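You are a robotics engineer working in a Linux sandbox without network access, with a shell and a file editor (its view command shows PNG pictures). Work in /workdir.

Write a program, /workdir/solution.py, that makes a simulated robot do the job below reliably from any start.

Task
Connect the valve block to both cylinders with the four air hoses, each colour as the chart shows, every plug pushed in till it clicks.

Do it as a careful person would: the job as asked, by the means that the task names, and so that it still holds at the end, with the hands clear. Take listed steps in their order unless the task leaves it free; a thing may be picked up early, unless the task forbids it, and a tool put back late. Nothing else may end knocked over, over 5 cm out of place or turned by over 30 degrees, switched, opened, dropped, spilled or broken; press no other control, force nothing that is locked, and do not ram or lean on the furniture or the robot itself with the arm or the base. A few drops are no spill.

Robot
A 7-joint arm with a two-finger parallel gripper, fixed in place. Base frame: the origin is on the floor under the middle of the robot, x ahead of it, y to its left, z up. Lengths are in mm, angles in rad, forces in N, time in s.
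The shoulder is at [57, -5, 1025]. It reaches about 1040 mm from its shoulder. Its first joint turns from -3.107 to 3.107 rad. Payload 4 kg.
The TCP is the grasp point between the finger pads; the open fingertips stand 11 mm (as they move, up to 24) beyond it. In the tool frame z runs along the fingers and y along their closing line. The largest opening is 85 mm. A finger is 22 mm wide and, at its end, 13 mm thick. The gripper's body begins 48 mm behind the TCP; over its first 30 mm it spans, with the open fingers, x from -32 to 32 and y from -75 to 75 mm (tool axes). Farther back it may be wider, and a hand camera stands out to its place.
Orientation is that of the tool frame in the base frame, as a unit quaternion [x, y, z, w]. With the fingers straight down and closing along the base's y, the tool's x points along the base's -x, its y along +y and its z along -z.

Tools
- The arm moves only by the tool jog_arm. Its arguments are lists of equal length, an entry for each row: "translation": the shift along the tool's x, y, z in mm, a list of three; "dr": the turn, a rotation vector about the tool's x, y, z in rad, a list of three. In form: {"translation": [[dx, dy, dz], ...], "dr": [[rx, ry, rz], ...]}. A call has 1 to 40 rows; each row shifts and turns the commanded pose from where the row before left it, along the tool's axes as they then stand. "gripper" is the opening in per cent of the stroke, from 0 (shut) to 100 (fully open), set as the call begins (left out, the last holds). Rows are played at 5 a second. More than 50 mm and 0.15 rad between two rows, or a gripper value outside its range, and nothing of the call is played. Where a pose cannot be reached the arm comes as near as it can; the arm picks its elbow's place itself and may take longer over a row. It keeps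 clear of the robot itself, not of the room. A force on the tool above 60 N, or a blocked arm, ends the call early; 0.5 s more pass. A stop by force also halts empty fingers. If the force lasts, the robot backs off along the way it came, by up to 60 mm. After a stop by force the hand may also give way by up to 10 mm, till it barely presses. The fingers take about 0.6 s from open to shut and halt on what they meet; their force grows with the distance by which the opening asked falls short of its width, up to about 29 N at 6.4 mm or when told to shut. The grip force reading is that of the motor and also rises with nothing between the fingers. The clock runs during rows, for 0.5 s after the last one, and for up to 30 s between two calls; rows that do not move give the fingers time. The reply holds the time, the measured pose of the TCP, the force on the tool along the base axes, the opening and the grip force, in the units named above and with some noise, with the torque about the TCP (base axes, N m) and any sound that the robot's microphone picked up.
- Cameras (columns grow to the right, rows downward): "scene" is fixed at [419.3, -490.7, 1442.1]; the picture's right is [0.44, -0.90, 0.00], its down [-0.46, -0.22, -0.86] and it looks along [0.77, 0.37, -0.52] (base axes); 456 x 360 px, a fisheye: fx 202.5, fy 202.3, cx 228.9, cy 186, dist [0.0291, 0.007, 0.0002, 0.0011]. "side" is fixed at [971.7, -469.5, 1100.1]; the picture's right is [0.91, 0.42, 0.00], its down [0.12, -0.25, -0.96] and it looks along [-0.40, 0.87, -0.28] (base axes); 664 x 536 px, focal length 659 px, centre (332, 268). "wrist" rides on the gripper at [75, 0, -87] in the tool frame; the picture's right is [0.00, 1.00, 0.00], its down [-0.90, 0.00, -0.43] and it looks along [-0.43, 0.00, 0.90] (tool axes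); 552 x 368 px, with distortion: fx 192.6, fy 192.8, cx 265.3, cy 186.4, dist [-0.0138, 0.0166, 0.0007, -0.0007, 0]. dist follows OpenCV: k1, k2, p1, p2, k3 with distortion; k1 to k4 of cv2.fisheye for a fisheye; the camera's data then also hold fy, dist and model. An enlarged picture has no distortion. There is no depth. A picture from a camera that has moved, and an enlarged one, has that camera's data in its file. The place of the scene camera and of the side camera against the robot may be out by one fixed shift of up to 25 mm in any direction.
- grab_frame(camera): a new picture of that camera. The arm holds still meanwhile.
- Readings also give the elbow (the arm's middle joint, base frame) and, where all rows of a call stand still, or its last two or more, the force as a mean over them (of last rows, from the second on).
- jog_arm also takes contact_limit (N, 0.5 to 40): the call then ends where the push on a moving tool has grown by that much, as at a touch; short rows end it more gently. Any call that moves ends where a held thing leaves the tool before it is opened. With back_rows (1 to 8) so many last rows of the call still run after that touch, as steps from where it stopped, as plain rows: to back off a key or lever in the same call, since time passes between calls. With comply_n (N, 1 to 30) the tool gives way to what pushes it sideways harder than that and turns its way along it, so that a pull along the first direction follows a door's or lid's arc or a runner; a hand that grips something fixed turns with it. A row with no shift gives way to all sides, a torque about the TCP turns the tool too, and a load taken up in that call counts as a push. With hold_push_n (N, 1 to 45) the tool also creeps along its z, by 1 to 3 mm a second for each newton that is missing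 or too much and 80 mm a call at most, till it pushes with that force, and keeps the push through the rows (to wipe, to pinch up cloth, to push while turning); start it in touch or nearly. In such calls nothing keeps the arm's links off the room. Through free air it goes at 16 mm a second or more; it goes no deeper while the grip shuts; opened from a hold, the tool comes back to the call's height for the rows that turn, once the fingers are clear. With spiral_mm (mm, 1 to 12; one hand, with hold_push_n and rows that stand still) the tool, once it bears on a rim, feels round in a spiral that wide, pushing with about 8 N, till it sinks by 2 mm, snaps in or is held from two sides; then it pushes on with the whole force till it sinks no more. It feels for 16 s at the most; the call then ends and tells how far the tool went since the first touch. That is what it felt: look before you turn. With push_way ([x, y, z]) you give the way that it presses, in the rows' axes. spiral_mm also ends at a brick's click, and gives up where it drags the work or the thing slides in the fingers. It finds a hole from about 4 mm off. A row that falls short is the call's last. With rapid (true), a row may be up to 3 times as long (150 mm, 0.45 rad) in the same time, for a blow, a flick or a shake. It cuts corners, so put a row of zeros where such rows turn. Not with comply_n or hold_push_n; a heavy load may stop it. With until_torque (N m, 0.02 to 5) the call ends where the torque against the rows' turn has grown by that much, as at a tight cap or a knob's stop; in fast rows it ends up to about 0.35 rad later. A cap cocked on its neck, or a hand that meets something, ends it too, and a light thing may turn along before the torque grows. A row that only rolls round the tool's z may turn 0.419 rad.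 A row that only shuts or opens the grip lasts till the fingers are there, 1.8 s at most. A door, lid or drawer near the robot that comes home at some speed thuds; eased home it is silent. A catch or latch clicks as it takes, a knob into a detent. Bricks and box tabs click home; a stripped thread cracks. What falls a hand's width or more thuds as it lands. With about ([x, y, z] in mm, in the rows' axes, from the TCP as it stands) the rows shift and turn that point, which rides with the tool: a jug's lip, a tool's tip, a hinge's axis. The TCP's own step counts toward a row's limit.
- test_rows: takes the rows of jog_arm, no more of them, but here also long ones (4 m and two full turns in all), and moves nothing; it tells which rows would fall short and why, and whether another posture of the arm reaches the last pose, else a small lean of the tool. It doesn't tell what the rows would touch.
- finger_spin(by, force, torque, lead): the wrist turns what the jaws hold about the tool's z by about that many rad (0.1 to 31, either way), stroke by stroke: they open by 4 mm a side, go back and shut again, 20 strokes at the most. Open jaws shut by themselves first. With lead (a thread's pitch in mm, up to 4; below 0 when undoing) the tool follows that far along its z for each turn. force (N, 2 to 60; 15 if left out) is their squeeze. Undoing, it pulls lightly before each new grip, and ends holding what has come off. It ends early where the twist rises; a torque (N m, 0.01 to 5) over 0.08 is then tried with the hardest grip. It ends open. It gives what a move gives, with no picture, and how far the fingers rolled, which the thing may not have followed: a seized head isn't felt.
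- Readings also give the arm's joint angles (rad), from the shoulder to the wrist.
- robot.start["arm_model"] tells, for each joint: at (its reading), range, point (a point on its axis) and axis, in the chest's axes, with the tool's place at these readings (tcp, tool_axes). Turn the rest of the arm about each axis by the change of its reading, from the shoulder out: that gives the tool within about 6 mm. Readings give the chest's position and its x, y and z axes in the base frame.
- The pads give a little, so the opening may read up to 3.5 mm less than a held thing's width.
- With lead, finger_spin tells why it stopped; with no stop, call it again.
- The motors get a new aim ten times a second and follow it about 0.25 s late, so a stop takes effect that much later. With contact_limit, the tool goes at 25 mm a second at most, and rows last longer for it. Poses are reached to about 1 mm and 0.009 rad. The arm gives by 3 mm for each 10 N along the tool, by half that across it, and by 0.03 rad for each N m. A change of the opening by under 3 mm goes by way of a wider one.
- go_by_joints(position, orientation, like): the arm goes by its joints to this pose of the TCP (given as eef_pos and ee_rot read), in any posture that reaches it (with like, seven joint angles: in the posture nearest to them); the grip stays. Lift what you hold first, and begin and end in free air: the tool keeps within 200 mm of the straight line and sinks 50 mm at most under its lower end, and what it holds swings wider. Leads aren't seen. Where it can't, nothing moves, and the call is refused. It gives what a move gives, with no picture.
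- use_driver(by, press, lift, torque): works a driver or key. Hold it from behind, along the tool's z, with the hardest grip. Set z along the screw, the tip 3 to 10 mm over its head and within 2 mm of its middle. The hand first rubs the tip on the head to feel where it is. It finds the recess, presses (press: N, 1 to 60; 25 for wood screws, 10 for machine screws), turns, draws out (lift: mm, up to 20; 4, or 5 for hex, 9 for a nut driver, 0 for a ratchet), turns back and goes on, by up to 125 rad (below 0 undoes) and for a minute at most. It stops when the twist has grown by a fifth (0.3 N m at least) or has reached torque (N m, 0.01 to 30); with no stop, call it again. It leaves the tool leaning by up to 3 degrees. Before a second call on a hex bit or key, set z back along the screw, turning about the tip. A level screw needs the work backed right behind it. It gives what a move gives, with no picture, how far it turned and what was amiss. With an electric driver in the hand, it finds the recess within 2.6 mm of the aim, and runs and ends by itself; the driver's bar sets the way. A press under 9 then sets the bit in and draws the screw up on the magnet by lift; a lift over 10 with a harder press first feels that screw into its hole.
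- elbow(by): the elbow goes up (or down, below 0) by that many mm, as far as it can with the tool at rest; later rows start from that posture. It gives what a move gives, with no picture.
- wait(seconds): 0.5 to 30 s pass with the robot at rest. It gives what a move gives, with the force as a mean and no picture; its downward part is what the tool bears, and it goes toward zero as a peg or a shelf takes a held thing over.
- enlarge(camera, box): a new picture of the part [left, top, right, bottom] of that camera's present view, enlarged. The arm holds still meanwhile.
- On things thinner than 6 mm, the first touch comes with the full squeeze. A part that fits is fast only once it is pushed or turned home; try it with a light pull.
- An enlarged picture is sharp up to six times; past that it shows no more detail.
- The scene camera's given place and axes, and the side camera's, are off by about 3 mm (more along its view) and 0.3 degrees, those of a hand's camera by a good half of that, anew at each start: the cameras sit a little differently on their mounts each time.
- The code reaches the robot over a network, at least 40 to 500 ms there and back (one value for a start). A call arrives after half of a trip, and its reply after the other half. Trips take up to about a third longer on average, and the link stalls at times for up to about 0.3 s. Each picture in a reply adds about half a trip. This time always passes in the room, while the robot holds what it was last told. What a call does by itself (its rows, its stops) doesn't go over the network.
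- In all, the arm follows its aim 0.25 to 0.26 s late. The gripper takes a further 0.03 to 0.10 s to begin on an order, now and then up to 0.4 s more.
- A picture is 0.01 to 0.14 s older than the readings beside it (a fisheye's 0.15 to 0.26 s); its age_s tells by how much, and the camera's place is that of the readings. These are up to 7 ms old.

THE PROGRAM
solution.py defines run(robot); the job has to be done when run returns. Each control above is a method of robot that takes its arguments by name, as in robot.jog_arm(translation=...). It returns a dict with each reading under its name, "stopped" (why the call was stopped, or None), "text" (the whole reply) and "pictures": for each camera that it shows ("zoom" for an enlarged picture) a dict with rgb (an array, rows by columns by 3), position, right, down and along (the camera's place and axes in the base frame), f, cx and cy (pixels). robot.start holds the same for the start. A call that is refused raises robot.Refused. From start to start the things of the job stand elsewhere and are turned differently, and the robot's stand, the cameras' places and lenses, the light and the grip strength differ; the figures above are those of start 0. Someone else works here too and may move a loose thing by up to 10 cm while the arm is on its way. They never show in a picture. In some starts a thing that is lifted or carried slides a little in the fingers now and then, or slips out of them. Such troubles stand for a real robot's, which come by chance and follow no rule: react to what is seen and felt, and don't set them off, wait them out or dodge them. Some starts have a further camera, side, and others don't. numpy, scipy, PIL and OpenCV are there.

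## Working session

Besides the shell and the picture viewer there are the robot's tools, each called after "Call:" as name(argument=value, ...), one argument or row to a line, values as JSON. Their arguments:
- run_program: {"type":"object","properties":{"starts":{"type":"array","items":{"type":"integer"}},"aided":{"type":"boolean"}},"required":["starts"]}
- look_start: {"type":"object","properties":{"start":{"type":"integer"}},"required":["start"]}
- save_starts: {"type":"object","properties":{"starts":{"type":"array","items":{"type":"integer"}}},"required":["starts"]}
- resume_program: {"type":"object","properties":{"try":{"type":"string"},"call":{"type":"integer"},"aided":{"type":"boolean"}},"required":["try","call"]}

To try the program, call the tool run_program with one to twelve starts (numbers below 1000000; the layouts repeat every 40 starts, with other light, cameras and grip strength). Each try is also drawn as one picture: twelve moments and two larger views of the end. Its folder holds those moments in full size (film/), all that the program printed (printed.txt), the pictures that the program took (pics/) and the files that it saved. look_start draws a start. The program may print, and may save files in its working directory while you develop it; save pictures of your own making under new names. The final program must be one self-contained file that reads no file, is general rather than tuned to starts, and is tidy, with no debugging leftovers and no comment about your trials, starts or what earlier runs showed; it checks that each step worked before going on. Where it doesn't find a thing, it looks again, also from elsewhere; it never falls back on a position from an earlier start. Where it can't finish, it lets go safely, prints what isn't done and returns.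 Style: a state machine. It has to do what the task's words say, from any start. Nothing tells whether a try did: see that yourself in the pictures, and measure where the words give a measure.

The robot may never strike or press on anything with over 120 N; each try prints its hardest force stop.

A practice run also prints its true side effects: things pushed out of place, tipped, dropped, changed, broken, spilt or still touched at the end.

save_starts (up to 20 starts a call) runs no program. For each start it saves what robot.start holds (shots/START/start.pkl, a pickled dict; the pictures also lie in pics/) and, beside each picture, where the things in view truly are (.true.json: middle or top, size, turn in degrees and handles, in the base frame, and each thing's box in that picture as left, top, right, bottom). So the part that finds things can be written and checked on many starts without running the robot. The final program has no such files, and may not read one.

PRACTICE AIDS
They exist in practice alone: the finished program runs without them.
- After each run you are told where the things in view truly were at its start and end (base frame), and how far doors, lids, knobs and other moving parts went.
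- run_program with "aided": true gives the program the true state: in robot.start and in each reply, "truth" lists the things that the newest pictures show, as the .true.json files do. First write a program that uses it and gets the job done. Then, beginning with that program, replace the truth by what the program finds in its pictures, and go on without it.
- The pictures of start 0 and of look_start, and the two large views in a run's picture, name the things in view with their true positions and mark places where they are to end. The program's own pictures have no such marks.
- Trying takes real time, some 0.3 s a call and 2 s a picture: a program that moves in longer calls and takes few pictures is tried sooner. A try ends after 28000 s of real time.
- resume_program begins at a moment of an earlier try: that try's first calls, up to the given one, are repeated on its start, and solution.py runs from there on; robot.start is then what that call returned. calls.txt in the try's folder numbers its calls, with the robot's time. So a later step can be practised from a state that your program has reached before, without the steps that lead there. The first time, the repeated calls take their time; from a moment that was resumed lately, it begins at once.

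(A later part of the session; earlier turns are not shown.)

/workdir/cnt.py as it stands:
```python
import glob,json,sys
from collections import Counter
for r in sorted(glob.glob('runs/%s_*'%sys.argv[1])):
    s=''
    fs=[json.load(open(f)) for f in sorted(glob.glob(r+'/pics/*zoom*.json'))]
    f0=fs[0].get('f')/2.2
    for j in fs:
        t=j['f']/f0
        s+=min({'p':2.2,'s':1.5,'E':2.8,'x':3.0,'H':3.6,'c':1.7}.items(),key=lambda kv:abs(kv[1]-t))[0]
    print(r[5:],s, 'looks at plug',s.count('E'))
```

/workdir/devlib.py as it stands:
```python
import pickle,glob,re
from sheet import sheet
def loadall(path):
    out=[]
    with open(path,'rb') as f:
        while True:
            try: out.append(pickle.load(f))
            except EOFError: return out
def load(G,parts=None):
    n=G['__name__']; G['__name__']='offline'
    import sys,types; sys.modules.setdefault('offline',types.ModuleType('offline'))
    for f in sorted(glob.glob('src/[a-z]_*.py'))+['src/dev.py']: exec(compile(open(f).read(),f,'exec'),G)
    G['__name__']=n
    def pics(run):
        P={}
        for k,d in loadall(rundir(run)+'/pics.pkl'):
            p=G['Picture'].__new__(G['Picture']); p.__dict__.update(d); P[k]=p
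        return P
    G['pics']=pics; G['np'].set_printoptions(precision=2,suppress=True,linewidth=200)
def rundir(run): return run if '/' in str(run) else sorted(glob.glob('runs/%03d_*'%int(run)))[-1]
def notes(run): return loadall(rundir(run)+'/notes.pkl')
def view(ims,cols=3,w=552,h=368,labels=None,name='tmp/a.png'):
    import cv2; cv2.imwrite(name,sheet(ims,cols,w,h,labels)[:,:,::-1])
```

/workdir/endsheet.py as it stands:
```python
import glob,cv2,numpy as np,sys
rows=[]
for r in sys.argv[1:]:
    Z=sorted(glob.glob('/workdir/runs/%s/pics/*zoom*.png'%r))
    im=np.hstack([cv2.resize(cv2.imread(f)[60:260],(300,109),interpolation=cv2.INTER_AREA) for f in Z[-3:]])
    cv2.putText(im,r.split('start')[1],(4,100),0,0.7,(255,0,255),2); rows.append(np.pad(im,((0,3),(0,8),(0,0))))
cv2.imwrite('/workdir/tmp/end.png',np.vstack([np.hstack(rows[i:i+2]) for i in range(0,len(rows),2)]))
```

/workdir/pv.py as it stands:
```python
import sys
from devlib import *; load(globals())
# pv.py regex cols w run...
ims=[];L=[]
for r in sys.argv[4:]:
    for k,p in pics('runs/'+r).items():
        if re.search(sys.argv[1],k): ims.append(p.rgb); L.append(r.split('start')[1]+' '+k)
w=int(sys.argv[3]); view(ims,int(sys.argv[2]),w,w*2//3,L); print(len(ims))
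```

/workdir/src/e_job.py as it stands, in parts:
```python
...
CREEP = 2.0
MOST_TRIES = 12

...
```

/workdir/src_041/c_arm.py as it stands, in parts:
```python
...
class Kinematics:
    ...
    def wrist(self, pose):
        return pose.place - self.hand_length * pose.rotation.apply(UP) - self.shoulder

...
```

```bash
cd /workdir; python3 pv.py "03[1-9]_|040_" 3 560 045_start181; grep -n "def view" -A8 devlib.py; grep -E "^way" runs/045_start181/log.txt | cut -c1-200
```

```text
10
22:def view(ims,cols=3,w=552,h=368,labels=None,name='tmp/a.png'):
23-    import cv2; cv2.imwrite(name,sheet(ims,cols,w,h,labels)[:,:,::-1])
way (3.09 yellow yellow([-10.7 338.1 7.5] h180 s0 m0.13) 0) 0.00 0.40 -1.00
way (2.67 yellow yellow([-10.7 338.1 7.5] h180 s0 m0.13) 4) 0.00 0.68 1.00
way (3.49 yellow yellow([-17.6 288.8 7.5] h180 s0 m0.18) 0) 0.00 0.40 1.00
way (4.47 yellow yellow([-17.6 288.8 7.5] h180 s0 m0.18) 4) 0.00 0.68 -1.00
way (6.06 blue blue([-192.2 358.8 7.5] h180 s0 m0.24) 3) 3.40 1.96 -1.00
way (3.40 blue blue([-192.2 358.8 7.5] h180 s0 m0.24) 7) 3.40 0.00 1.00
way (5.36 blue blue([-193.9 309.0 7.5] h180 s0 m0.25) 3) 3.40 1.96 1.00
way (4.10 blue blue([-193.9 309.0 7.5] h180 s0 m0.25) 7) 3.40 0.00 -1.00
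way (1.61 yellow yellow([-51.3 396.3 7.5] h180 s0 m0.10) 0) 0.50 0.40 -1.00
way (1.20 yellow yellow([-51.3 396.3 7.5] h180 s0 m0.10) 4) 0.50 0.68 1.00
way (3.73 yellow yellow([-26.6 286.4 7.5] h-173 s0 m0.16) 0) 0.50 0.40 1.00
way (4.71 yellow yellow([-26.6 286.4 7.5] h-173 s0 m0.16) 4) 0.50 0.68 -1.00
way (4.56 blue blue([-192.4 359.1 7.5] h180 s0 m0.23) 3) 1.90 1.96 -1.00
way (1.90 blue blue([-192.4 359.1 7.5] h180 s0 m0.23) 7) 1.90 0.00 1.00
way (3.86 blue blue([-193.9 309.3 7.5] h180 s0 m0.27) 3) 1.90 1.96 1.00
way (2.60 blue blue([-193.9 309.3 7.5] h180 s0 m0.27) 7) 1.90 0.00 -1.00
way (2.48 red red([-69.3 -166.4 7.5] h-173 s0 m0.11) 1) 0.10 0.98 -1.00
way (3.18 red red([-69.3 -166.4 7.5] h-173 s0 m0.11) 2) 0.10 2.38 1.00
way (1.78 red red([-66.6 -217.5 7.5] h180 s0 m0.17) 1) 0.10 0.98 1.00
way (3.88 red red([-66.6 -217.5 7.5] h180 s0 m0.17) 2) 0.10 2.38 -1.00
way (4.63 green green([-50.9 -470.5 7.5] h172 s0 m0.11) 5) 1.80 0.54 1.00
way (7.48 green green([-50.9 -470.5 7.5] h172 s0 m0.11) 6) 1.80 2.69 -1.00
way (5.13 green green([-44.7 -419.9 7.5] h172 s0 m0.12) 5) 1.80 0.54 -1.00
way (6.58 green green([-44.7 -419.9 7.5] h172 s0 m0.12) 6) 1.80 2.69 1.00
way (3.36 red red([-69.6 -165.4 7.5] h-173 s0 m0.09) 1) 0.60 1.36 -1.00
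way (3.68 red red([-69.6 -165.4 7.5] h-173 s0 m0.09) 2) 0.60 2.38 1.00
way (1.96 red red([-106.6 -216.5 7.5] h-173 s0 m0.16) 1) 0.60 1.36 1.00
way (3.68 red red([-106.6 -216.5 7.5] h-173 s0 m0.16) 2) 0.60 2.38 -1.00
way (4.64 green green([-49.4 -469.3 7.5] h172 s0 m0.10) 5) 1.80 0.55 1.00
way (7.55 green green([-49.4 -469.3 7.5] h172 s0 m0.10) 6) 1.80 2.76 -1.00
way (4.65 green green([-46.9 -420.3 7.5] h172 s0 m0.14) 5) 1.80 0.55 -1.00
way (6.16 green green([-46.9 -420.3 7.5] h172 s0 m0.14) 6) 1.80 2.76 1.00
way (1.55 green green([-45.7 -419.1 7.5] h180 s0 m0.13) 5) 0.20 0.50 -1.00
way (6.32 green green([-45.7 -419.1 7.5] h180 s0 m0.13) 6) 0.20 5.97 1.00
way (1.60 green green([-49.6 -469.5 7.5] h180 s0 m0.15) 5) 0.20 0.50 1.00
way (7.77 green green([-49.6 -469.5 7.5] h180 s0 m0.15) 6) 0.20 5.97 -1.00
way (1.96 blue blue([-192.6 308.7 7.5] h180 s0 m0.24) 3) 0.30 1.66 1.00
way (6.10 blue blue([-192.6 308.7 7.5] h180 s0 m0.24) 7) 0.30 5.10 -1.00
way (2.66 blue blue([-194.8 358.4 7.5] h180 s0 m0.28) 3) 0.30 1.66 -1.00
way (5.40 blue blue([-194.8 358.4 7.5] h180 s0 m0.28) 7) 0.30 5.10 1.00
```

View /workdir/tmp/a.png

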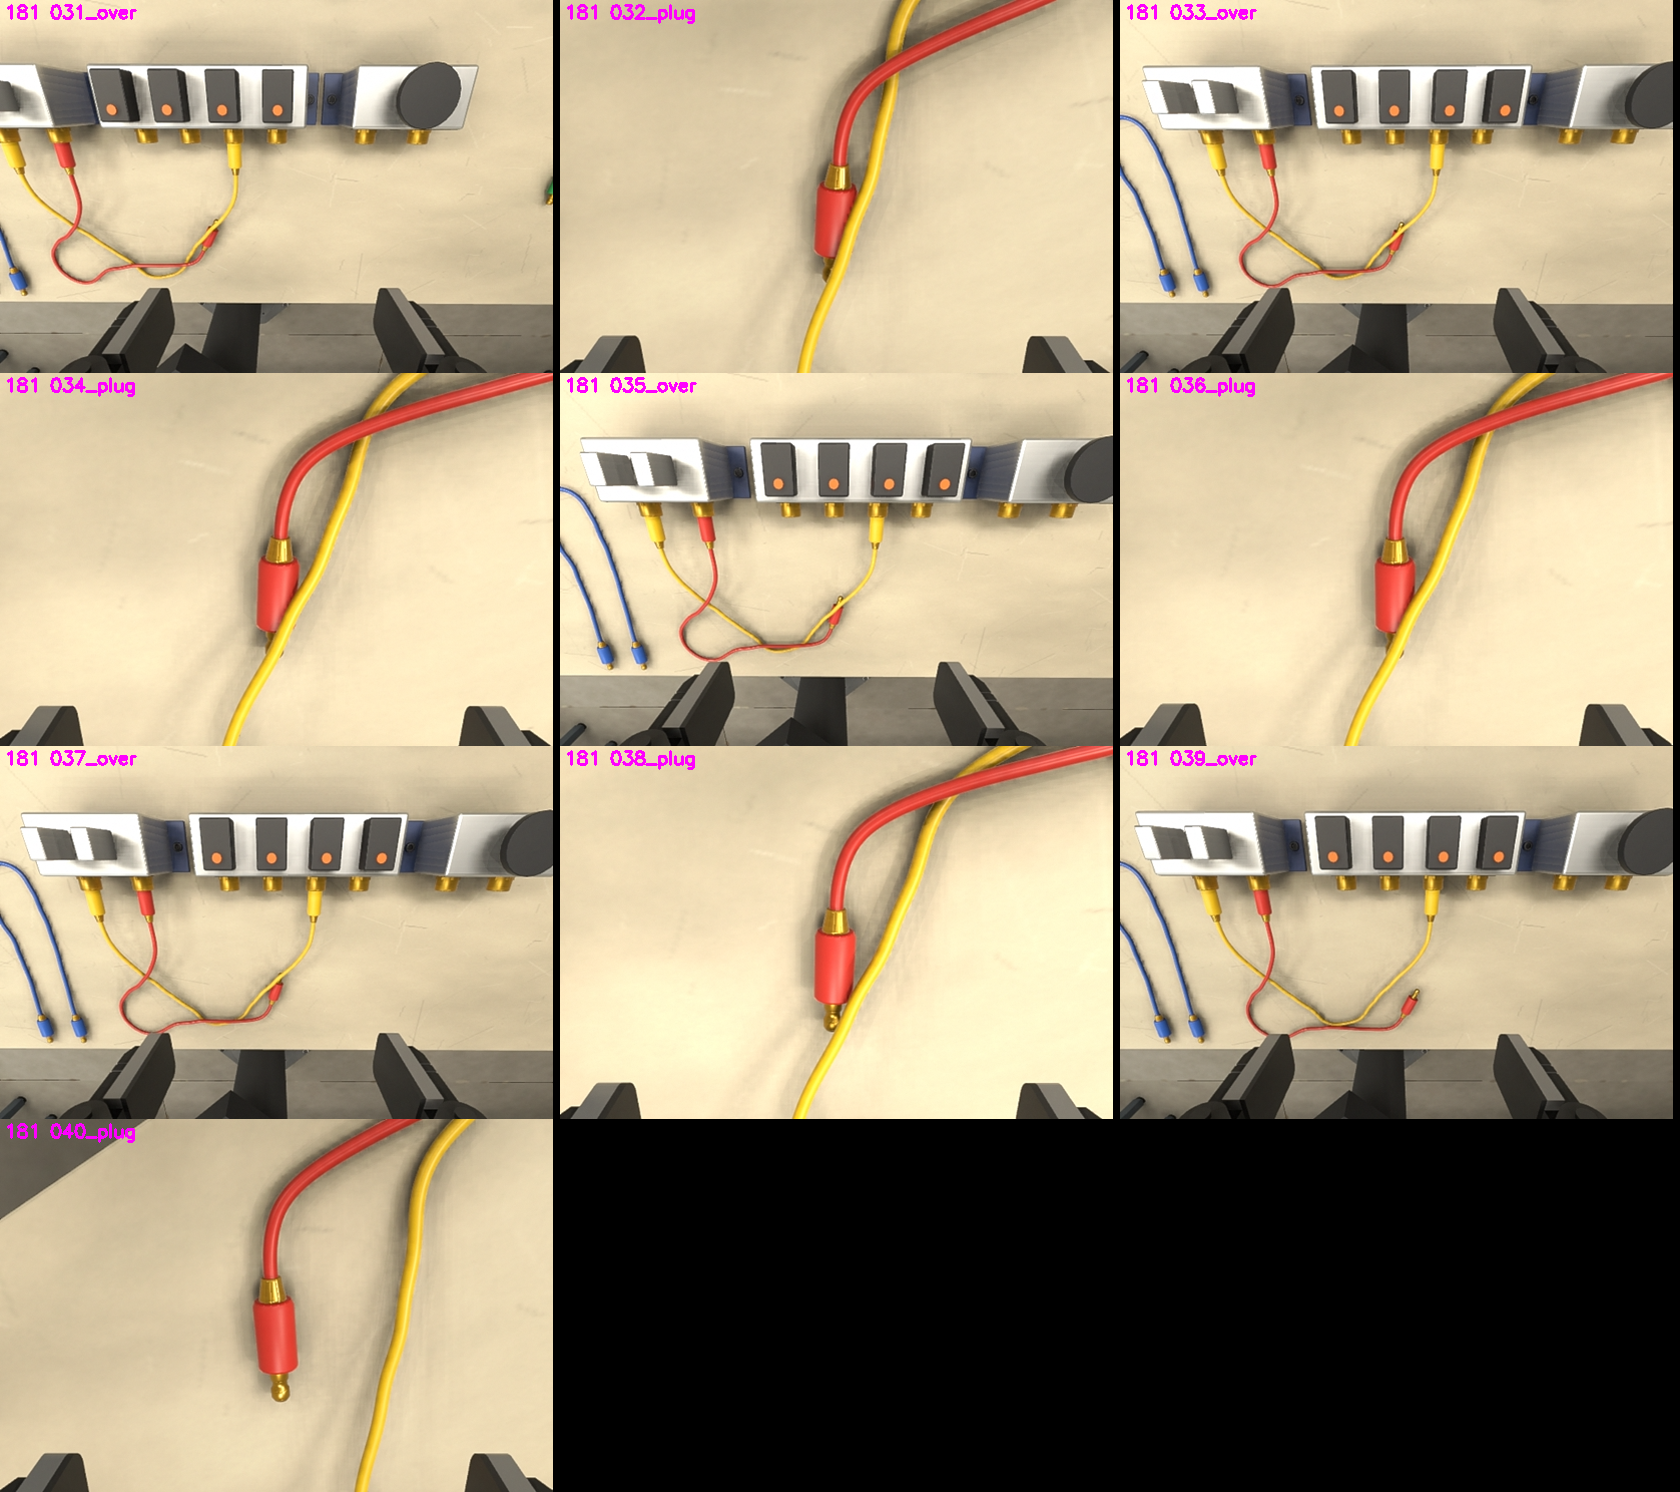

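```bash
cd /workdir; sed -i 's/^MOST_TRIES = 12/MOST_TRIES = 18/' src/e_job.py; python3 final.py; cp solution.py tmp/final_046.py; rm -rf src_046; cp -r src src_046; diff tmp/final_042.py solution.py; md5sum solution.py
```

```text
used once: []
no docstring: ['__init__', 'project', '__init__', 'misses', '__init__', '__init__', '__init__', '__init__', 'run', 'cost']
['_RAIL', '_RAIL', '_RAIL', '_RAIL', '_RAIL'] 1506 lines
974c974
< MOST_TRIES = 12
---
> MOST_TRIES = 18
fcc0a6a8af73d623abcf83b9dc00caf9  solution.py
```

Call:
run_program(
  starts=[200,201,203,205,207,208,209,211,212,213,214,221],
  aided=false,
)

```text
start 200: the program ran to its end; ended at 655 s after 289 calls; force stops 0; side effects: none; picture: runs/046_start200/film.png
truly, at the start (base frame, mm): red air hose middle [706.0, 123.0, 743.0]; red plug middle [609.0, 32.0, 747.0], turned -31.0 degrees; red plug middle [652.0, 7.0, 747.0], turned -31.0 degrees; blue air hose middle [234.0, 604.0, 743.0]; blue plug middle [106.0, 580.0, 747.0], turned -68.0 degrees; blue plug middle [125.0, 533.0, 747.0], turned -68.0 degrees; yellow air hose middle [384.0, 630.0, 743.0]; yellow plug middle [273.0, 564.0, 747.0], turned -50.0 degrees; yellow plug middle [305.0, 526.0, 747.0], turned -47.0 degrees; green air hose middle [924.0, 119.0, 743.0]; green plug middle [799.0, 83.0, 747.0], turned -63.0 degrees; green plug middle [821.0, 38.0, 747.0], turned -63.0 degrees
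truly, at the end (base frame, mm): red air hose middle [361.0, 366.0, 761.0]; red plug middle [488.0, 417.0, 780.0], turned 135.0 degrees; red plug middle [422.0, 481.0, 780.0], turned 135.0 degrees; blue air hose middle [524.0, 221.0, 765.0]; blue plug middle [691.0, 214.0, 780.0], turned 135.0 degrees; blue plug middle [521.0, 384.0, 780.0], turned 135.0 degrees; yellow air hose middle [389.0, 358.0, 759.0]; yellow plug middle [553.0, 351.0, 780.0], turned 134.0 degrees; yellow plug middle [383.0, 522.0, 780.0], turned 136.0 degrees; green air hose middle [528.0, 200.0, 759.0]; green plug middle [652.0, 253.0, 780.0], turned 135.0 degrees; green plug middle [586.0, 319.0, 780.0], turned 135.0 degrees; hose chart middle [822.0, 510.0, 873.0], turned -33.0 degrees
All four hoses are connected as the chart shows.

start 201: the program ran to its end; ended at 568 s after 257 calls; force stops 0; side effects: none; picture: runs/046_start201/film.png
truly, at the start (base frame, mm): red air hose middle [753.0, 286.0, 743.0]; red plug middle [631.0, 241.0, 747.0], turned -59.0 degrees; red plug middle [657.0, 198.0, 747.0], turned -59.0 degrees; blue air hose middle [212.0, 732.0, 743.0]; blue plug middle [82.0, 731.0, 747.0], turned -79.0 degrees; blue plug middle [92.0, 682.0, 747.0], turned -79.0 degrees; yellow air hose middle [264.0, 615.0, 800.0]; yellow plug middle [197.0, 540.0, 747.0], turned -31.0 degrees; yellow plug middle [240.0, 514.0, 747.0], turned -32.0 degrees; green air hose middle [746.0, 175.0, 743.0]; green plug middle [635.0, 106.0, 747.0], turned -48.0 degrees; green plug middle [668.0, 70.0, 747.0], turned -48.0 degrees
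truly, at the end (base frame, mm): red air hose middle [223.0, 434.0, 761.0]; red plug middle [347.0, 487.0, 780.0], turned 135.0 degrees; red plug middle [281.0, 553.0, 780.0], turned 135.0 degrees; blue air hose middle [383.0, 292.0, 763.0]; blue plug middle [550.0, 284.0, 780.0], turned 135.0 degrees; blue plug middle [379.0, 455.0, 780.0], turned 135.0 degrees; yellow air hose middle [245.0, 432.0, 759.0]; yellow plug middle [412.0, 422.0, 780.0], turned 134.0 degrees; yellow plug middle [242.0, 593.0, 780.0], turned 135.0 degrees; green air hose middle [388.0, 270.0, 759.0]; green plug middle [510.0, 324.0, 780.0], turned 135.0 degrees; green plug middle [445.0, 390.0, 780.0], turned 135.0 degrees; hose chart middle [604.0, 610.0, 873.0], turned -26.0 degrees
All four hoses are connected as the chart shows.

start 203: the program ran to its end; ended at 621 s after 303 calls; force stops 0; side effects: none; picture: runs/046_start203/film.png
truly, at the start (base frame, mm): red air hose middle [486.0, 335.0, 743.0]; red plug middle [448.0, 210.0, 747.0], turned -6.0 degrees; red plug middle [498.0, 205.0, 747.0], turned -6.0 degrees; blue air hose middle [91.0, 783.0, 743.0]; blue plug middle [-13.0, 705.0, 747.0], turned -43.0 degrees; blue plug middle [23.0, 671.0, 747.0], turned -43.0 degrees; yellow air hose middle [254.0, 672.0, 743.0]; yellow plug middle [249.0, 601.0, 747.0], turned -55.0 degrees; yellow plug middle [278.0, 560.0, 747.0], turned -55.0 degrees; green air hose middle [797.0, 174.0, 743.0]; green plug middle [687.0, 105.0, 747.0], turned -47.0 degrees; green plug middle [721.0, 69.0, 747.0], turned -47.0 degrees
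truly, at the end (base frame, mm): red air hose middle [259.0, 468.0, 761.0]; red plug middle [382.0, 523.0, 780.0], turned 135.0 degrees; red plug middle [316.0, 588.0, 780.0], turned 135.0 degrees; blue air hose middle [418.0, 327.0, 763.0]; blue plug middle [585.0, 320.0, 779.0], turned 134.0 degrees; blue plug middle [415.0, 490.0, 780.0], turned 135.0 degrees; yellow air hose middle [305.0, 457.0, 760.0]; yellow plug middle [447.0, 458.0, 780.0], turned 135.0 degrees; yellow plug middle [277.0, 628.0, 780.0], turned 135.0 degrees; green air hose middle [424.0, 304.0, 758.0]; green plug middle [546.0, 359.0, 780.0], turned 135.0 degrees; green plug middle [480.0, 425.0, 780.0], turned 135.0 degrees
All four hoses are connected as the chart shows.

start 205: the program ran to its end; ended at 565 s after 273 calls; force stops 0; side effects: none; picture: runs/046_start205/film.png
truly, at the start (base frame, mm): red air hose middle [570.0, 177.0, 743.0]; red plug middle [445.0, 132.0, 747.0], turned -35.0 degrees; red plug middle [486.0, 103.0, 747.0], turned -35.0 degrees; blue air hose middle [72.0, 717.0, 743.0]; blue plug middle [-32.0, 638.0, 747.0], turned -42.0 degrees; blue plug middle [5.0, 605.0, 747.0], turned -42.0 degrees; yellow air hose middle [183.0, 633.0, 743.0]; yellow plug middle [76.0, 560.0, 747.0], turned -45.0 degrees; yellow plug middle [111.0, 525.0, 747.0], turned -45.0 degrees; green air hose middle [718.0, 111.0, 743.0]; green plug middle [603.0, 50.0, 747.0], turned -51.0 degrees; green plug middle [634.0, 11.0, 747.0], turned -51.0 degrees
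truly, at the end (base frame, mm): red air hose middle [208.0, 389.0, 761.0]; red plug middle [347.0, 416.0, 780.0], turned 135.0 degrees; red plug middle [281.0, 482.0, 780.0], turned 135.0 degrees; blue air hose middle [383.0, 220.0, 763.0]; blue plug middle [549.0, 213.0, 779.0], turned 135.0 degrees; blue plug middle [380.0, 384.0, 780.0], turned 135.0 degrees; yellow air hose middle [248.0, 358.0, 759.0]; yellow plug middle [412.0, 351.0, 780.0], turned 135.0 degrees; yellow plug middle [242.0, 522.0, 780.0], turned 135.0 degrees; green air hose middle [387.0, 199.0, 757.0]; green plug middle [510.0, 252.0, 780.0], turned 135.0 degrees; green plug middle [445.0, 319.0, 780.0], turned 135.0 degrees; hose chart middle [671.0, 514.0, 873.0], turned -55.0 degrees
All four hoses are connected as the chart shows.

start 207: the program ran to its end; ended at 578 s after 268 calls; force stops 0; side effects: none; picture: runs/046_start207/film.png
truly, at the start (base frame, mm): red air hose middle [780.0, 154.0, 743.0]; red plug middle [681.0, 69.0, 747.0], turned -39.0 degrees; red plug middle [720.0, 38.0, 747.0], turned -39.0 degrees; blue air hose middle [102.0, 607.0, 743.0]; blue plug middle [-8.0, 536.0, 747.0], turned -46.0 degrees; blue plug middle [27.0, 500.0, 747.0], turned -46.0 degrees; yellow air hose middle [244.0, 561.0, 743.0]; yellow plug middle [126.0, 521.0, 747.0], turned -70.0 degrees; yellow plug middle [143.0, 474.0, 747.0], turned -70.0 degrees; green air hose middle [698.0, 31.0, 745.0]; green plug middle [610.0, -69.0, 747.0], turned -25.0 degrees; green plug middle [655.0, -90.0, 747.0], turned -25.0 degrees
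truly, at the end (base frame, mm): red air hose middle [264.0, 322.0, 760.0]; red plug middle [382.0, 381.0, 780.0], turned 135.0 degrees; red plug middle [317.0, 447.0, 780.0], turned 135.0 degrees; blue air hose middle [418.0, 186.0, 763.0]; blue plug middle [585.0, 178.0, 780.0], turned 135.0 degrees; blue plug middle [415.0, 349.0, 780.0], turned 135.0 degrees; yellow air hose middle [288.0, 320.0, 759.0]; yellow plug middle [447.0, 316.0, 780.0], turned 135.0 degrees; yellow plug middle [277.0, 486.0, 780.0], turned 135.0 degrees; green air hose middle [418.0, 171.0, 757.0]; green plug middle [546.0, 218.0, 780.0], turned 135.0 degrees; green plug middle [480.0, 284.0, 780.0], turned 135.0 degrees; hose chart middle [633.0, 486.0, 873.0], turned -52.0 degrees
All four hoses are connected as the chart shows.

start 208: the program ran to its end; ended at 576 s after 275 calls; force stops 0; side effects: none; picture: runs/046_start208/film.png
truly, at the start (base frame, mm): red air hose middle [488.0, -314.0, 743.0]; red plug middle [359.0, -295.0, 747.0], turned -87.0 degrees; red plug middle [362.0, -345.0, 747.0], turned -87.0 degrees; blue air hose middle [554.0, 487.0, 743.0]; blue plug middle [424.0, 474.0, 747.0], turned -73.0 degrees; blue plug middle [439.0, 426.0, 747.0], turned -73.0 degrees; yellow air hose middle [457.0, 297.0, 743.0]; yellow plug middle [329.0, 272.0, 747.0], turned -68.0 degrees; yellow plug middle [348.0, 226.0, 747.0], turned -68.0 degrees; green air hose middle [511.0, -460.0, 743.0]; green plug middle [383.0, -435.0, 747.0], turned -90.0 degrees; green plug middle [382.0, -485.0, 747.0], turned -90.0 degrees
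truly, at the end (base frame, mm): red air hose middle [364.0, 92.0, 762.0]; red plug middle [490.0, 49.0, 780.0], turned 90.0 degrees; red plug middle [490.0, 142.0, 780.0], turned 90.0 degrees; blue air hose middle [378.0, -117.0, 759.0]; blue plug middle [490.0, -238.0, 780.0], turned 90.0 degrees; blue plug middle [490.0, 3.0, 780.0], turned 90.0 degrees; yellow air hose middle [398.0, 77.0, 764.0]; yellow plug middle [490.0, 198.0, 780.0], turned 91.0 degrees; yellow plug middle [490.0, -43.0, 780.0], turned 90.0 degrees; green air hose middle [365.0, -132.0, 760.0]; green plug middle [490.0, -182.0, 780.0], turned 90.0 degrees; green plug middle [490.0, -89.0, 780.0], turned 90.0 degrees; hose chart middle [772.0, -18.0, 873.0], turned -93.0 degrees
All four hoses are connected as the chart shows.

start 209: the program ran to its end; ended at 648 s after 295 calls; force stops 0; side effects: none; picture: runs/046_start209/film.png
truly, at the start (base frame, mm): red air hose middle [415.0, -318.0, 743.0]; red plug middle [296.0, -288.0, 747.0], turned -53.0 degrees; red plug middle [326.0, -327.0, 747.0], turned -53.0 degrees; blue air hose middle [574.0, 414.0, 743.0]; blue plug middle [444.0, 412.0, 747.0], turned -78.0 degrees; blue plug middle [454.0, 363.0, 747.0], turned -78.0 degrees; yellow air hose middle [471.0, 211.0, 743.0]; yellow plug middle [393.0, 160.0, 747.0], turned -90.0 degrees; yellow plug middle [393.0, 111.0, 747.0], turned -90.0 degrees; green air hose middle [407.0, -483.0, 743.0]; green plug middle [278.0, -465.0, 747.0], turned -87.0 degrees; green plug middle [280.0, -515.0, 747.0], turned -87.0 degrees
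truly, at the end (base frame, mm): red air hose middle [332.0, 90.0, 761.0]; red plug middle [440.0, -1.0, 780.0], turned 90.0 degrees; red plug middle [439.0, 92.0, 780.0], turned 90.0 degrees; blue air hose middle [327.0, -165.0, 764.0]; blue plug middle [440.0, -288.0, 780.0], turned 90.0 degrees; blue plug middle [440.0, -47.0, 780.0], turned 90.0 degrees; yellow air hose middle [339.0, 9.0, 760.0]; yellow plug middle [440.0, -93.0, 780.0], turned 90.0 degrees; yellow plug middle [440.0, 148.0, 780.0], turned 90.0 degrees; green air hose middle [315.0, -183.0, 758.0]; green plug middle [440.0, -232.0, 780.0], turned 90.0 degrees; green plug middle [440.0, -139.0, 780.0], turned 90.0 degrees; hose chart middle [711.0, -52.0, 873.0], turned -76.0 degrees
All four hoses are connected as the chart shows.

start 211: the program ran to its end; ended at 561 s after 272 calls; force stops 0; side effects: none; picture: runs/046_start211/film.png
truly, at the start (base frame, mm): red air hose middle [474.0, -241.0, 743.0]; red plug middle [347.0, -200.0, 747.0], turned -83.0 degrees; red plug middle [352.0, -249.0, 747.0], turned -83.0 degrees; blue air hose middle [467.0, 520.0, 743.0]; blue plug middle [345.0, 474.0, 747.0], turned -59.0 degrees; blue plug middle [370.0, 432.0, 747.0], turned -59.0 degrees; yellow air hose middle [608.0, 313.0, 745.0]; yellow plug middle [483.0, 342.0, 747.0], turned -96.0 degrees; yellow plug middle [477.0, 293.0, 748.0], turned -96.0 degrees; green air hose middle [461.0, -386.0, 743.0]; green plug middle [331.0, -374.0, 747.0], turned -84.0 degrees; green plug middle [336.0, -424.0, 747.0], turned -84.0 degrees; hose chart middle [820.0, 53.0, 873.0], turned -96.0 degrees
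truly, at the end (base frame, mm): red air hose middle [368.0, 169.0, 762.0]; red plug middle [490.0, 99.0, 780.0], turned 90.0 degrees; red plug middle [490.0, 192.0, 780.0], turned 90.0 degrees; blue air hose middle [377.0, -65.0, 764.0]; blue plug middle [490.0, -188.0, 780.0], turned 89.0 degrees; blue plug middle [490.0, 53.0, 780.0], turned 90.0 degrees; yellow air hose middle [379.0, 126.0, 759.0]; yellow plug middle [489.0, 7.0, 780.0], turned 90.0 degrees; yellow plug middle [490.0, 248.0, 780.0], turned 90.0 degrees; green air hose middle [365.0, -84.0, 759.0]; green plug middle [490.0, -132.0, 780.0], turned 90.0 degrees; green plug middle [490.0, -39.0, 780.0], turned 90.0 degrees
All four hoses are connected as the chart shows.

start 212: the program ran to its end; ended at 607 s after 269 calls; force stops 0; side effects: none; picture: runs/046_start212/film.png
truly, at the start (base frame, mm): red air hose middle [587.0, 251.0, 743.0]; red plug middle [453.0, 260.0, 747.0], turned -68.0 degrees; red plug middle [471.0, 213.0, 747.0], turned -68.0 degrees; blue air hose middle [107.0, 762.0, 743.0]; blue plug middle [4.0, 683.0, 747.0], turned -42.0 degrees; blue plug middle [41.0, 650.0, 747.0], turned -42.0 degrees; yellow air hose middle [220.0, 622.0, 743.0]; yellow plug middle [176.0, 553.0, 747.0], turned -72.0 degrees; yellow plug middle [192.0, 506.0, 747.0], turned -71.0 degrees; green air hose middle [700.0, 115.0, 743.0]; green plug middle [592.0, 42.0, 747.0], turned -45.0 degrees; green plug middle [627.0, 7.0, 747.0], turned -45.0 degrees
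truly, at the end (base frame, mm): red air hose middle [211.0, 453.0, 761.0]; red plug middle [347.0, 487.0, 780.0], turned 135.0 degrees; red plug middle [281.0, 553.0, 780.0], turned 135.0 degrees; blue air hose middle [382.0, 292.0, 763.0]; blue plug middle [549.0, 283.0, 780.0], turned 135.0 degrees; blue plug middle [380.0, 455.0, 780.0], turned 135.0 degrees; yellow air hose middle [265.0, 423.0, 759.0]; yellow plug middle [412.0, 422.0, 780.0], turned 134.0 degrees; yellow plug middle [241.0, 592.0, 780.0], turned 135.0 degrees; green air hose middle [388.0, 270.0, 758.0]; green plug middle [510.0, 324.0, 780.0], turned 135.0 degrees; green plug middle [445.0, 390.0, 780.0], turned 135.0 degrees; hose chart middle [535.0, 645.0, 873.0], turned -46.0 degrees
All four hoses are connected as the chart shows.

start 213: the program ran to its end; ended at 631 s after 279 calls; force stops 0; side effects: none; picture: runs/046_start213/film.png
truly, at the start (base frame, mm): red air hose middle [513.0, 289.0, 743.0]; red plug middle [394.0, 250.0, 747.0], turned -23.0 degrees; red plug middle [440.0, 230.0, 747.0], turned -23.0 degrees; blue air hose middle [179.0, 781.0, 743.0]; blue plug middle [51.0, 756.0, 747.0], turned -68.0 degrees; blue plug middle [70.0, 710.0, 747.0], turned -68.0 degrees; yellow air hose middle [226.0, 574.0, 774.0]; yellow plug middle [115.0, 526.0, 747.0], turned -49.0 degrees; yellow plug middle [148.0, 488.0, 748.0], turned -49.0 degrees; green air hose middle [766.0, 236.0, 743.0]; green plug middle [638.0, 213.0, 747.0], turned -69.0 degrees; green plug middle [656.0, 167.0, 747.0], turned -69.0 degrees
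truly, at the end (base frame, mm): red air hose middle [171.0, 508.0, 760.0]; red plug middle [312.0, 523.0, 780.0], turned 135.0 degrees; red plug middle [246.0, 588.0, 780.0], turned 135.0 degrees; blue air hose middle [349.0, 327.0, 762.0]; blue plug middle [515.0, 320.0, 780.0], turned 135.0 degrees; blue plug middle [344.0, 490.0, 780.0], turned 135.0 degrees; yellow air hose middle [213.0, 466.0, 755.0]; yellow plug middle [377.0, 458.0, 780.0], turned 135.0 degrees; yellow plug middle [206.0, 628.0, 780.0], turned 135.0 degrees; green air hose middle [353.0, 305.0, 758.0]; green plug middle [475.0, 359.0, 780.0], turned 135.0 degrees; green plug middle [409.0, 425.0, 780.0], turned 135.0 degrees
All four hoses are connected as the chart shows.

start 214: the program ran to its end; ended at 569 s after 280 calls; force stops 0; side effects: none; picture: runs/046_start214/film.png
truly, at the start (base frame, mm): red air hose middle [491.0, -387.0, 743.0]; red plug middle [366.0, -343.0, 747.0], turned -72.0 degrees; red plug middle [382.0, -390.0, 747.0], turned -72.0 degrees; blue air hose middle [503.0, 408.0, 739.0]; blue plug middle [383.0, 358.0, 748.0], turned -55.0 degrees; blue plug middle [412.0, 317.0, 747.0], turned -55.0 degrees; yellow air hose middle [525.0, 158.0, 743.0]; yellow plug middle [409.0, 151.0, 747.0], turned -95.0 degrees; yellow plug middle [405.0, 101.0, 747.0], turned -95.0 degrees; green air hose middle [616.0, -596.0, 743.0]; green plug middle [486.0, -583.0, 747.0], turned -85.0 degrees; green plug middle [491.0, -633.0, 747.0], turned -85.0 degrees; hose chart middle [752.0, -49.0, 873.0], turned -92.0 degrees
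truly, at the end (base frame, mm): red air hose middle [373.0, 29.0, 761.0]; red plug middle [490.0, -51.0, 780.0], turned 90.0 degrees; red plug middle [490.0, 42.0, 780.0], turned 90.0 degrees; blue air hose middle [377.0, -215.0, 764.0]; blue plug middle [489.0, -338.0, 780.0], turned 90.0 degrees; blue plug middle [490.0, -97.0, 780.0], turned 90.0 degrees; yellow air hose middle [383.0, -34.0, 760.0]; yellow plug middle [490.0, -143.0, 780.0], turned 89.0 degrees; yellow plug middle [490.0, 98.0, 780.0], turned 90.0 degrees; green air hose middle [372.0, -231.0, 759.0]; green plug middle [490.0, -189.0, 780.0], turned 90.0 degrees; green plug middle [490.0, -282.0, 780.0], turned 90.0 degrees; hose chart middle [752.0, -49.0, 873.0], turned -92.0 degrees
All four hoses are connected as the chart shows.

start 221: the program ran to its end; ended at 56 s after 34 calls; force stops 0; side effects: none; picture: runs/046_start221/film.png
truly, at the start (base frame, mm): red air hose middle [699.0, 228.0, 743.0]; red plug middle [574.0, 238.0, 747.0], turned -42.0 degrees; red plug middle [611.0, 204.0, 747.0], turned -42.0 degrees; blue air hose middle [225.0, 594.0, 743.0]; blue plug middle [115.0, 524.0, 747.0], turned -46.0 degrees; blue plug middle [150.0, 488.0, 747.0], turned -46.0 degrees; yellow air hose middle [370.0, 697.0, 744.0]; yellow plug middle [256.0, 635.0, 748.0], turned -50.0 degrees; yellow plug middle [287.0, 597.0, 747.0], turned -51.0 degrees; green air hose middle [882.0, 140.0, 743.0]; green plug middle [768.0, 76.0, 747.0], turned -50.0 degrees; green plug middle [801.0, 38.0, 747.0], turned -50.0 degrees
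truly, at the end (base frame, mm): red air hose middle [699.0, 228.0, 743.0]; red plug middle [574.0, 238.0, 747.0], turned -42.0 degrees; red plug middle [611.0, 204.0, 747.0], turned -42.0 degrees; blue air hose middle [225.0, 594.0, 743.0]; blue plug middle [115.0, 524.0, 747.0], turned -46.0 degrees; blue plug middle [150.0, 488.0, 747.0], turned -46.0 degrees; yellow air hose middle [370.0, 697.0, 744.0]; yellow plug middle [256.0, 635.0, 748.0], turned -50.0 degrees; yellow plug middle [287.0, 597.0, 747.0], turned -51.0 degrees; green air hose middle [882.0, 140.0, 743.0]; green plug middle [768.0, 76.0, 747.0], turned -50.0 degrees; green plug middle [801.0, 38.0, 747.0], turned -50.0 degrees
Not done: no hose is connected, since the ports were not found.
```

```bash
cd /workdir; python3 cnt.py 046; python3 endsheet.py $(ls runs | grep ^046_)
```

```text
046_start200 ppppsssxxxxEHHsEHHsEHsEHsEsEHsEHsEHHsEHHxxx looks at plug 9
046_start201 ppppsssxxxxEHHsEHHsEHHsEHsEHsEHsEHHsEHHxxx looks at plug 8
046_start203 ppppsssxxxEsxxxxEHHsEHHsEHHsEHHsEHHsEHHsEHHsEHHxxx looks at plug 9
046_start205 ppppsssxxxxEHHsEHHsEHHsEHsEHHsEHHsEHHsEHHxxx looks at plug 8
046_start207 ppppsssxxxEHHsEHHsxxEHHsEHHsEHHsEHHsEHHsEHHxxx looks at plug 8
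046_start208 ppppsssxxxxEHsEHsxxEHHsEHHHsEHHsEHsEHHsEHHHxxx looks at plug 8
046_start209 ppppsssxxxxEsxxxxEHHsEHsEHHsEHHsEHsEHHsEHHsEHxxx looks at plug 9
046_start211 ppppsssxxxxEHHsEHsEHHsEHsEHHsEHsEHsEHHxxx looks at plug 8
046_start212 ppppsssxxxxEHHsEHHsxEHsEHsEHHsEHHsEHHsEHHxxx looks at plug 8
046_start213 ppppsssxxxxEHHsEHHsEHHsEHHsEHHsEHHsEHHsEHHxxx looks at plug 8
046_start214 ppppsssxxxxEHHHsEHsEHHsEHHsEHsEHsEHsEHHxxx looks at plug 8Traceback (most recent call last):
  File "/workdir/cnt.py", line 6, in <module>
    f0=fs[0].get('f')/2.2
       ~~^^^
IndexError: list index out of range
Traceback (most recent call last):
  File "/workdir/endsheet.py", line 5, in <module>
    im=np.hstack([cv2.resize(cv2.imread(f)[60:260],(300,109),interpolation=cv2.INTER_AREA) for f in Z[-3:]])
ValueError: need at least one array to concatenate
```

View /workdir/tmp/end.png

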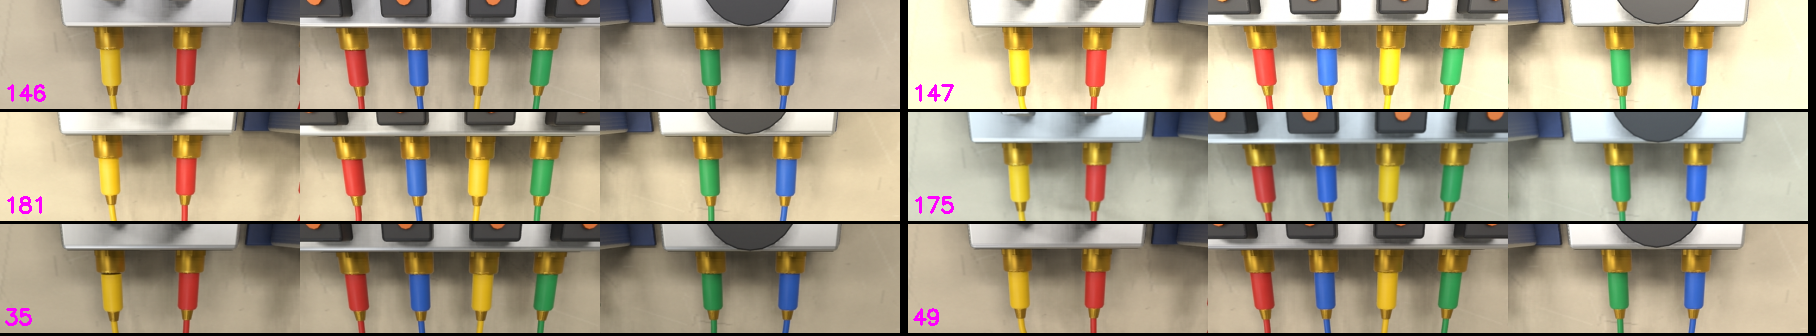

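```bash
cd /workdir; cat src/a_head.py | sed -n 1,242p; ls runs/046_start221/pics | grep png; python3 - <<'E'
import glob,cv2,numpy as np
F=[f for f in sorted(glob.glob('/workdir/runs/046_start221/pics/*wrist.png'))]
ims=[cv2.putText(cv2.imread(f),f[-13:-10],(4,20),0,0.7,(255,0,255),2) for f in F][:6]
cv2.imwrite('/workdir/tmp/z.png',np.vstack([np.hstack(ims[:3]),np.hstack(ims[3:6])]))
E
```

```text
"""Connect a valve block to two air cylinders with four coloured hoses, as a chart shows.

Everything is found with the hand camera. Lengths are in mm, angles in rad, forces in N.
The three blocks stand in a row, the rail. Rail coordinates are (u, w, h): u into the
ports, w to the left along the row, h above the table.

The job is a state machine (see Job). After FIND_RAIL, MEASURE_PORTS, READ_CHART and SURVEY,
each plug goes through CHOOSE, EXAMINE, GRASP, HOIST (a hose's first plug) or CARRY (its
second), AIM, PUSH, RELEASE and LET_GO. INSPECT and PARK end the job. The other states
recover from a plug that is hidden, lies badly, has slipped or hasn't clicked.
"""
import copy
import enum
import itertools
from collections import Counter
from dataclasses import dataclass, field

import cv2
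import numpy as np
from scipy import ndimage
from scipy.optimize import least_squares
from scipy.spatial import cKDTree
from scipy.spatial.transform import Rotation

UP = np.array([0.0, 0.0, 1.0])
COLOURS = ("yellow", "red", "green", "blue")

# The arm and its hand.
FINGERS_DOWN = Rotation.from_quat([0, 1, 0, 0])
FULL_GAP = 85.0
REACH_MARGIN, BEND_MARGIN = 14.0, 0.27
# How far the wrist can roll: by its last joint alone, and low over the table, where the elbow helps.
JOINT_ROLL, ROLL_LIMIT = 2.8, np.pi + 0.8

# The rail: ports from left to right, as they also stand on the chart.
PORT_NAMES = ("GRIPPER OPEN", "GRIPPER SHUT", "VALVE 1", "VALVE 2", "VALVE 3", "VALVE 4",
              "STAGE UP", "STAGE DOWN")
PORT_W = np.array([218.0, 162.0, 69.0, 23.0, -23.0, -69.0, -162.0, -218.0])
PORT_H, BORE_RADIUS = 40.5, 4.2
BUTTON_U, BUTTON_H, BUTTON_PITCH = 31.0, 101.5, 46.0
# Its solid parts as boxes (lowest corner, highest corner): blocks, what stands on them, base plates, ports.
RAIL_BOXES = np.array([[[17, -97, 0], [67, 97, 77]], [[17, 140, 0], [67, 240, 77]], [[17, -240, 0], [67, -140, 77]],
                       [[21, -85, 77], [62, 85, 104]], [[31, 160, 77], [53, 220, 116]],
                       [[16, -214, 77], [64, -166, 107]], [[9, -260, 0], [75, 260, 7]]]
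                      + [[[0, w - 10.5, PORT_H - 10.5], [17, w + 10.5, PORT_H + 10.5]] for w in PORT_W])


def wrap(angle):
    return (angle + np.pi) % (2 * np.pi) - np.pi


def unit(v):
    return v / np.linalg.norm(v, axis=-1, keepdims=True)


def level(heading):
    return np.array([np.cos(heading), np.sin(heading), 0.0])


def heading_of(v):
    return float(np.arctan2(v[1], v[0]))


# ---------------------------------------------------------------- pictures

class Picture:
    """A picture with its camera model."""

    def __init__(self, data):
        self.rgb = data["rgb"]
        self.origin = np.array(data["position"], float)
        self.axes = Rotation.from_matrix(np.column_stack([data["right"], data["down"], data["along"]])).as_matrix()
        self.matrix = np.array([[data["f"], 0, data["cx"]], [0, data.get("fy", data["f"]), data["cy"]], [0, 0, 1.0]])
        self.dist = np.array(data.get("dist", np.zeros(5)), float)
        self.size = np.array(self.rgb.shape[1::-1])

    def placed(self, origin, axes):
        other = copy.copy(self)
        other.origin, other.axes = origin, axes
        return other

    def corrected(self, correction):
        """The picture with its camera shifted and turned along its own axes."""
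        return self.placed(self.origin + self.axes @ correction[:3], self.axes @ cv2.Rodrigues(correction[3:])[0])

    def rays(self, pixels):
        pixels = np.asarray(pixels, float).reshape(-1, 1, 2)
        flat = cv2.undistortPointsIter(pixels, self.matrix, self.dist, None, None, (3, 20, 1e-6)).reshape(-1, 2)
        return unit(np.column_stack([flat, np.ones(len(flat))]) @ self.axes.T)

    def on_plane(self, pixels, z):
        rays = self.rays(pixels)
        return self.origin + rays * ((z - self.origin[2]) / rays[:, 2:])

    def project(self, points):
        local = (np.asarray(points, float) - self.origin) @ self.axes
        depth = np.maximum(local[..., 2], 1e-3)
        x, y = np.clip(local[..., 0] / depth, -3, 3), np.clip(local[..., 1] / depth, -3, 3)
        k1, k2, p1, p2, k3 = self.dist
        r2 = x * x + y * y
        scale = 1 + r2 * (k1 + r2 * (k2 + r2 * k3))
        bent = np.stack([x * scale + 2 * p1 * x * y + p2 * (r2 + 2 * x * x),
                         y * scale + 2 * p2 * x * y + p1 * (r2 + 2 * y * y)], axis=-1)
        return bent * np.diag(self.matrix)[:2] + self.matrix[:2, 2]

    def holds(self, pixels, margin=0):
        return np.all((pixels >= margin) & (pixels <= self.size - 1 - margin), axis=-1)


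def table_colour(rgb):
    """The colour of the largest light area, which is the table top."""
    pixels = rgb[::3, ::3].reshape(-1, 3).astype(float)
    bright = pixels.sum(1)
    light = pixels[bright >= np.percentile(bright, 60)]
    warmth = (light[:, 0] - light[:, 2]) / light.sum(1)
    low, high = np.percentile(warmth, [45, 90])
    return np.median(light[(warmth >= low) & (warmth <= high)], axis=0)


def colour_scores(rgb, table):
    """For each hose colour a picture that is 0 on the table and about 1 on that colour."""
    r, g, b = np.moveaxis(rgb.astype(np.float32) / table.astype(np.float32), -1, 0)
    top = np.maximum(np.maximum(r, g), b) + 0.08
    return {"red": (r - g - 2 * np.maximum(g - b - 0.03, 0)) / top / 0.53,
            "green": (g - r - 2 * np.maximum(b - 0.85 * g, 0)) / top / 0.5,
            "blue": (b - np.maximum(r, g)) / top / 0.45,
            "yellow": (g - b - 2 * np.maximum(g - r, 0)) / top / 0.5}


def blobs(mask, weight=None):
    """Middles (column, row) and areas of the patches of a mask."""
    labels, count = ndimage.label(mask, np.ones((3, 3)))
    if not count:
        return np.zeros((0, 2)), np.zeros(0)
    index = np.arange(1, count + 1)
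    middles = ndimage.center_of_mass(mask if weight is None else weight, labels, index)
    return np.array(middles)[:, ::-1], ndimage.sum(mask, labels, index)


def corners(box):
    return np.array(list(itertools.product(*np.transpose(box))), float)


class Rail:
    """The frame of the row of blocks."""

    def __init__(self, origin, heading):
        self.origin, self.heading = np.array(origin, float), heading
        self.axes = Rotation.from_rotvec(heading * UP).as_matrix()
        self.table = self.origin[2]
        self.ports = self.world(np.column_stack([np.zeros(8), PORT_W, np.full(8, PORT_H)]))

    def world(self, points):
        return np.asarray(points, float) @ self.axes.T + self.origin

    def local(self, points):
        return (np.asarray(points, float) - self.origin) @ self.axes

    def silhouette(self, picture, boxes):
        """The part of a picture that these boxes cover."""
        mask = np.zeros(picture.rgb.shape[:2], np.uint8)
        for box in boxes:
            pieces = np.linspace(box[0, 1], box[1, 1], int((box[1, 1] - box[0, 1]) / 60) + 2)
            for w0, w1 in zip(pieces, pieces[1:]):
                points = self.world(corners([[box[0, 0], w0, box[0, 2]], [box[1, 0], w1, box[1, 2]]]))
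                if np.all(unit(points - picture.origin) @ picture.axes[:, 2] > 0.35):
                    cv2.fillConvexPoly(mask, cv2.convexHull(picture.project(points).round().astype(np.int32)), 1)
        return mask > 0


def find_rail(picture):
    """The rail, from four orange buttons on dark coils with brass ports below; None if they don't show."""
    table = table_colour(picture.rgb)
    r, g, b = np.moveaxis(picture.rgb / table, -1, 0)
    orange = (r - g) * (b > 0.5 * g) * (ndimage.median_filter(g, size=13) < 0.55)
    spots, areas = blobs(orange > 0.13, orange)
    rays = picture.rays(spots[np.argsort(-areas)[:40]]) if len(spots) >= 4 else np.zeros((0, 3))
    rays = rays[rays[:, 2] < -0.25]
    flat = rays[:, :2] / -rays[:, 2:]
    brass = ndimage.maximum_filter(colour_scores(picture.rgb, table)["yellow"], size=5) > 0.5
    best, most = None, 3
    for first, last in itertools.combinations(flat, 2):
        drop = 3 * BUTTON_PITCH / np.linalg.norm(last - first)
        row = first + np.outer([1 / 3, 2 / 3], last - first)
        if not 100 < drop < 550 or drop * np.linalg.norm(row[:, None] - flat, axis=2).min(1).max() > 3:
            continue
        middle = picture.origin + drop * np.append((first + last) / 2, -1)
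        heading = heading_of(last - first) + np.pi / 2
        heading = wrap(heading + np.pi * (level(heading) @ middle < 0))
        rail = Rail(middle - BUTTON_U * level(heading) - BUTTON_H * UP, heading)
        pixels = picture.project(rail.ports + 6 * level(heading))
        count = sum(brass[int(v), int(u)] for u, v in pixels[picture.holds(pixels)])
        if count > most:
            best, most = rail, count
    return best


def find_bores(picture, table, rail, search=12.0):
    """The middles of the ports' bores in a picture, by port index: dark discs in brass rings."""
    brass = np.clip(colour_scores(picture.rgb, table)["yellow"], 0, 0.7)
    pitch, size = 0.25, 7.5
    radius = np.hypot(*np.meshgrid(*[np.arange(-size, size + pitch, pitch)] * 2))
    template = np.clip(radius - BORE_RADIUS, -0.6, 0.6).astype(np.float32)
    steps = np.arange(-search - size, search + size + pitch, pitch)
    face = np.stack([np.zeros((len(steps),) * 2), *np.meshgrid(steps, steps)], axis=-1) @ rail.axes.T
    found = {}
    for index, port in enumerate(rail.ports):
        if not picture.holds(picture.project(port), 15):
            continue
        pixels = picture.project(port + face).astype(np.float32)
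        patch = cv2.remap(brass, pixels, None, cv2.INTER_LINEAR)
        contrast = cv2.matchTemplate(patch, template, cv2.TM_CCOEFF) / template.size / template.var()
        match = cv2.matchTemplate(patch, template, cv2.TM_CCOEFF_NORMED) * (contrast > 0.2)
        if match[1:-1, 1:-1].max() == match.max() > 0.8:
            peak = np.array(ndimage.center_of_mass(np.maximum(match - match.max() + 0.05, 0)))
            h, w = peak * pitch - search
            found[index] = picture.project(port + rail.axes @ [0, w, h])
            trace('bore', index, float(match.max()), float(contrast.flat[match.argmax()]), w, h)  #DEV
    return found


def fit_rail(rail, sightings):
    """The rail and the camera's mounting error, from (picture, bores) pairs taken from different sides."""
    def model(x):
        return Rail(rail.origin + x[:3], rail.heading + x[3])

    def misses(x):
        ports, result = model(x).ports, []
        for picture, bores in sightings:
            for port, pixel in bores.items():
                scale = np.linalg.norm(ports[port] - picture.origin) / picture.matrix[0, 0]
                result.append(scale * (picture.corrected(x[4:]).project(ports[port]) - pixel))
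        return np.ravel(result)

    def costs(x):
        miss = misses(x)
        return np.append(miss / (1 + (miss / 0.4) ** 2) ** 0.4, 0.15 * x[4:] / scale[4:])

    scale = np.array([2, 2, 2, 0.004, 2, 2, 2, 0.004, 0.004, 0.004])
    rough = least_squares(lambda x: misses(np.append(x, np.zeros(6))), np.zeros(4), loss="soft_l1", x_scale=scale[:4]).x
    x = least_squares(costs, np.append(rough, np.zeros(6)), x_scale=scale).x
    return model(x), x[4:], float(np.median(np.abs(misses(x))))
000_scene.png
000_side.png
000_wrist.png
004_wrist.png
009_wrist.png
013_wrist.png
018_wrist.png
022_wrist.png
026_wrist.png
030_wrist.png
034_wrist.png
039_wrist.png
043_wrist.png
```

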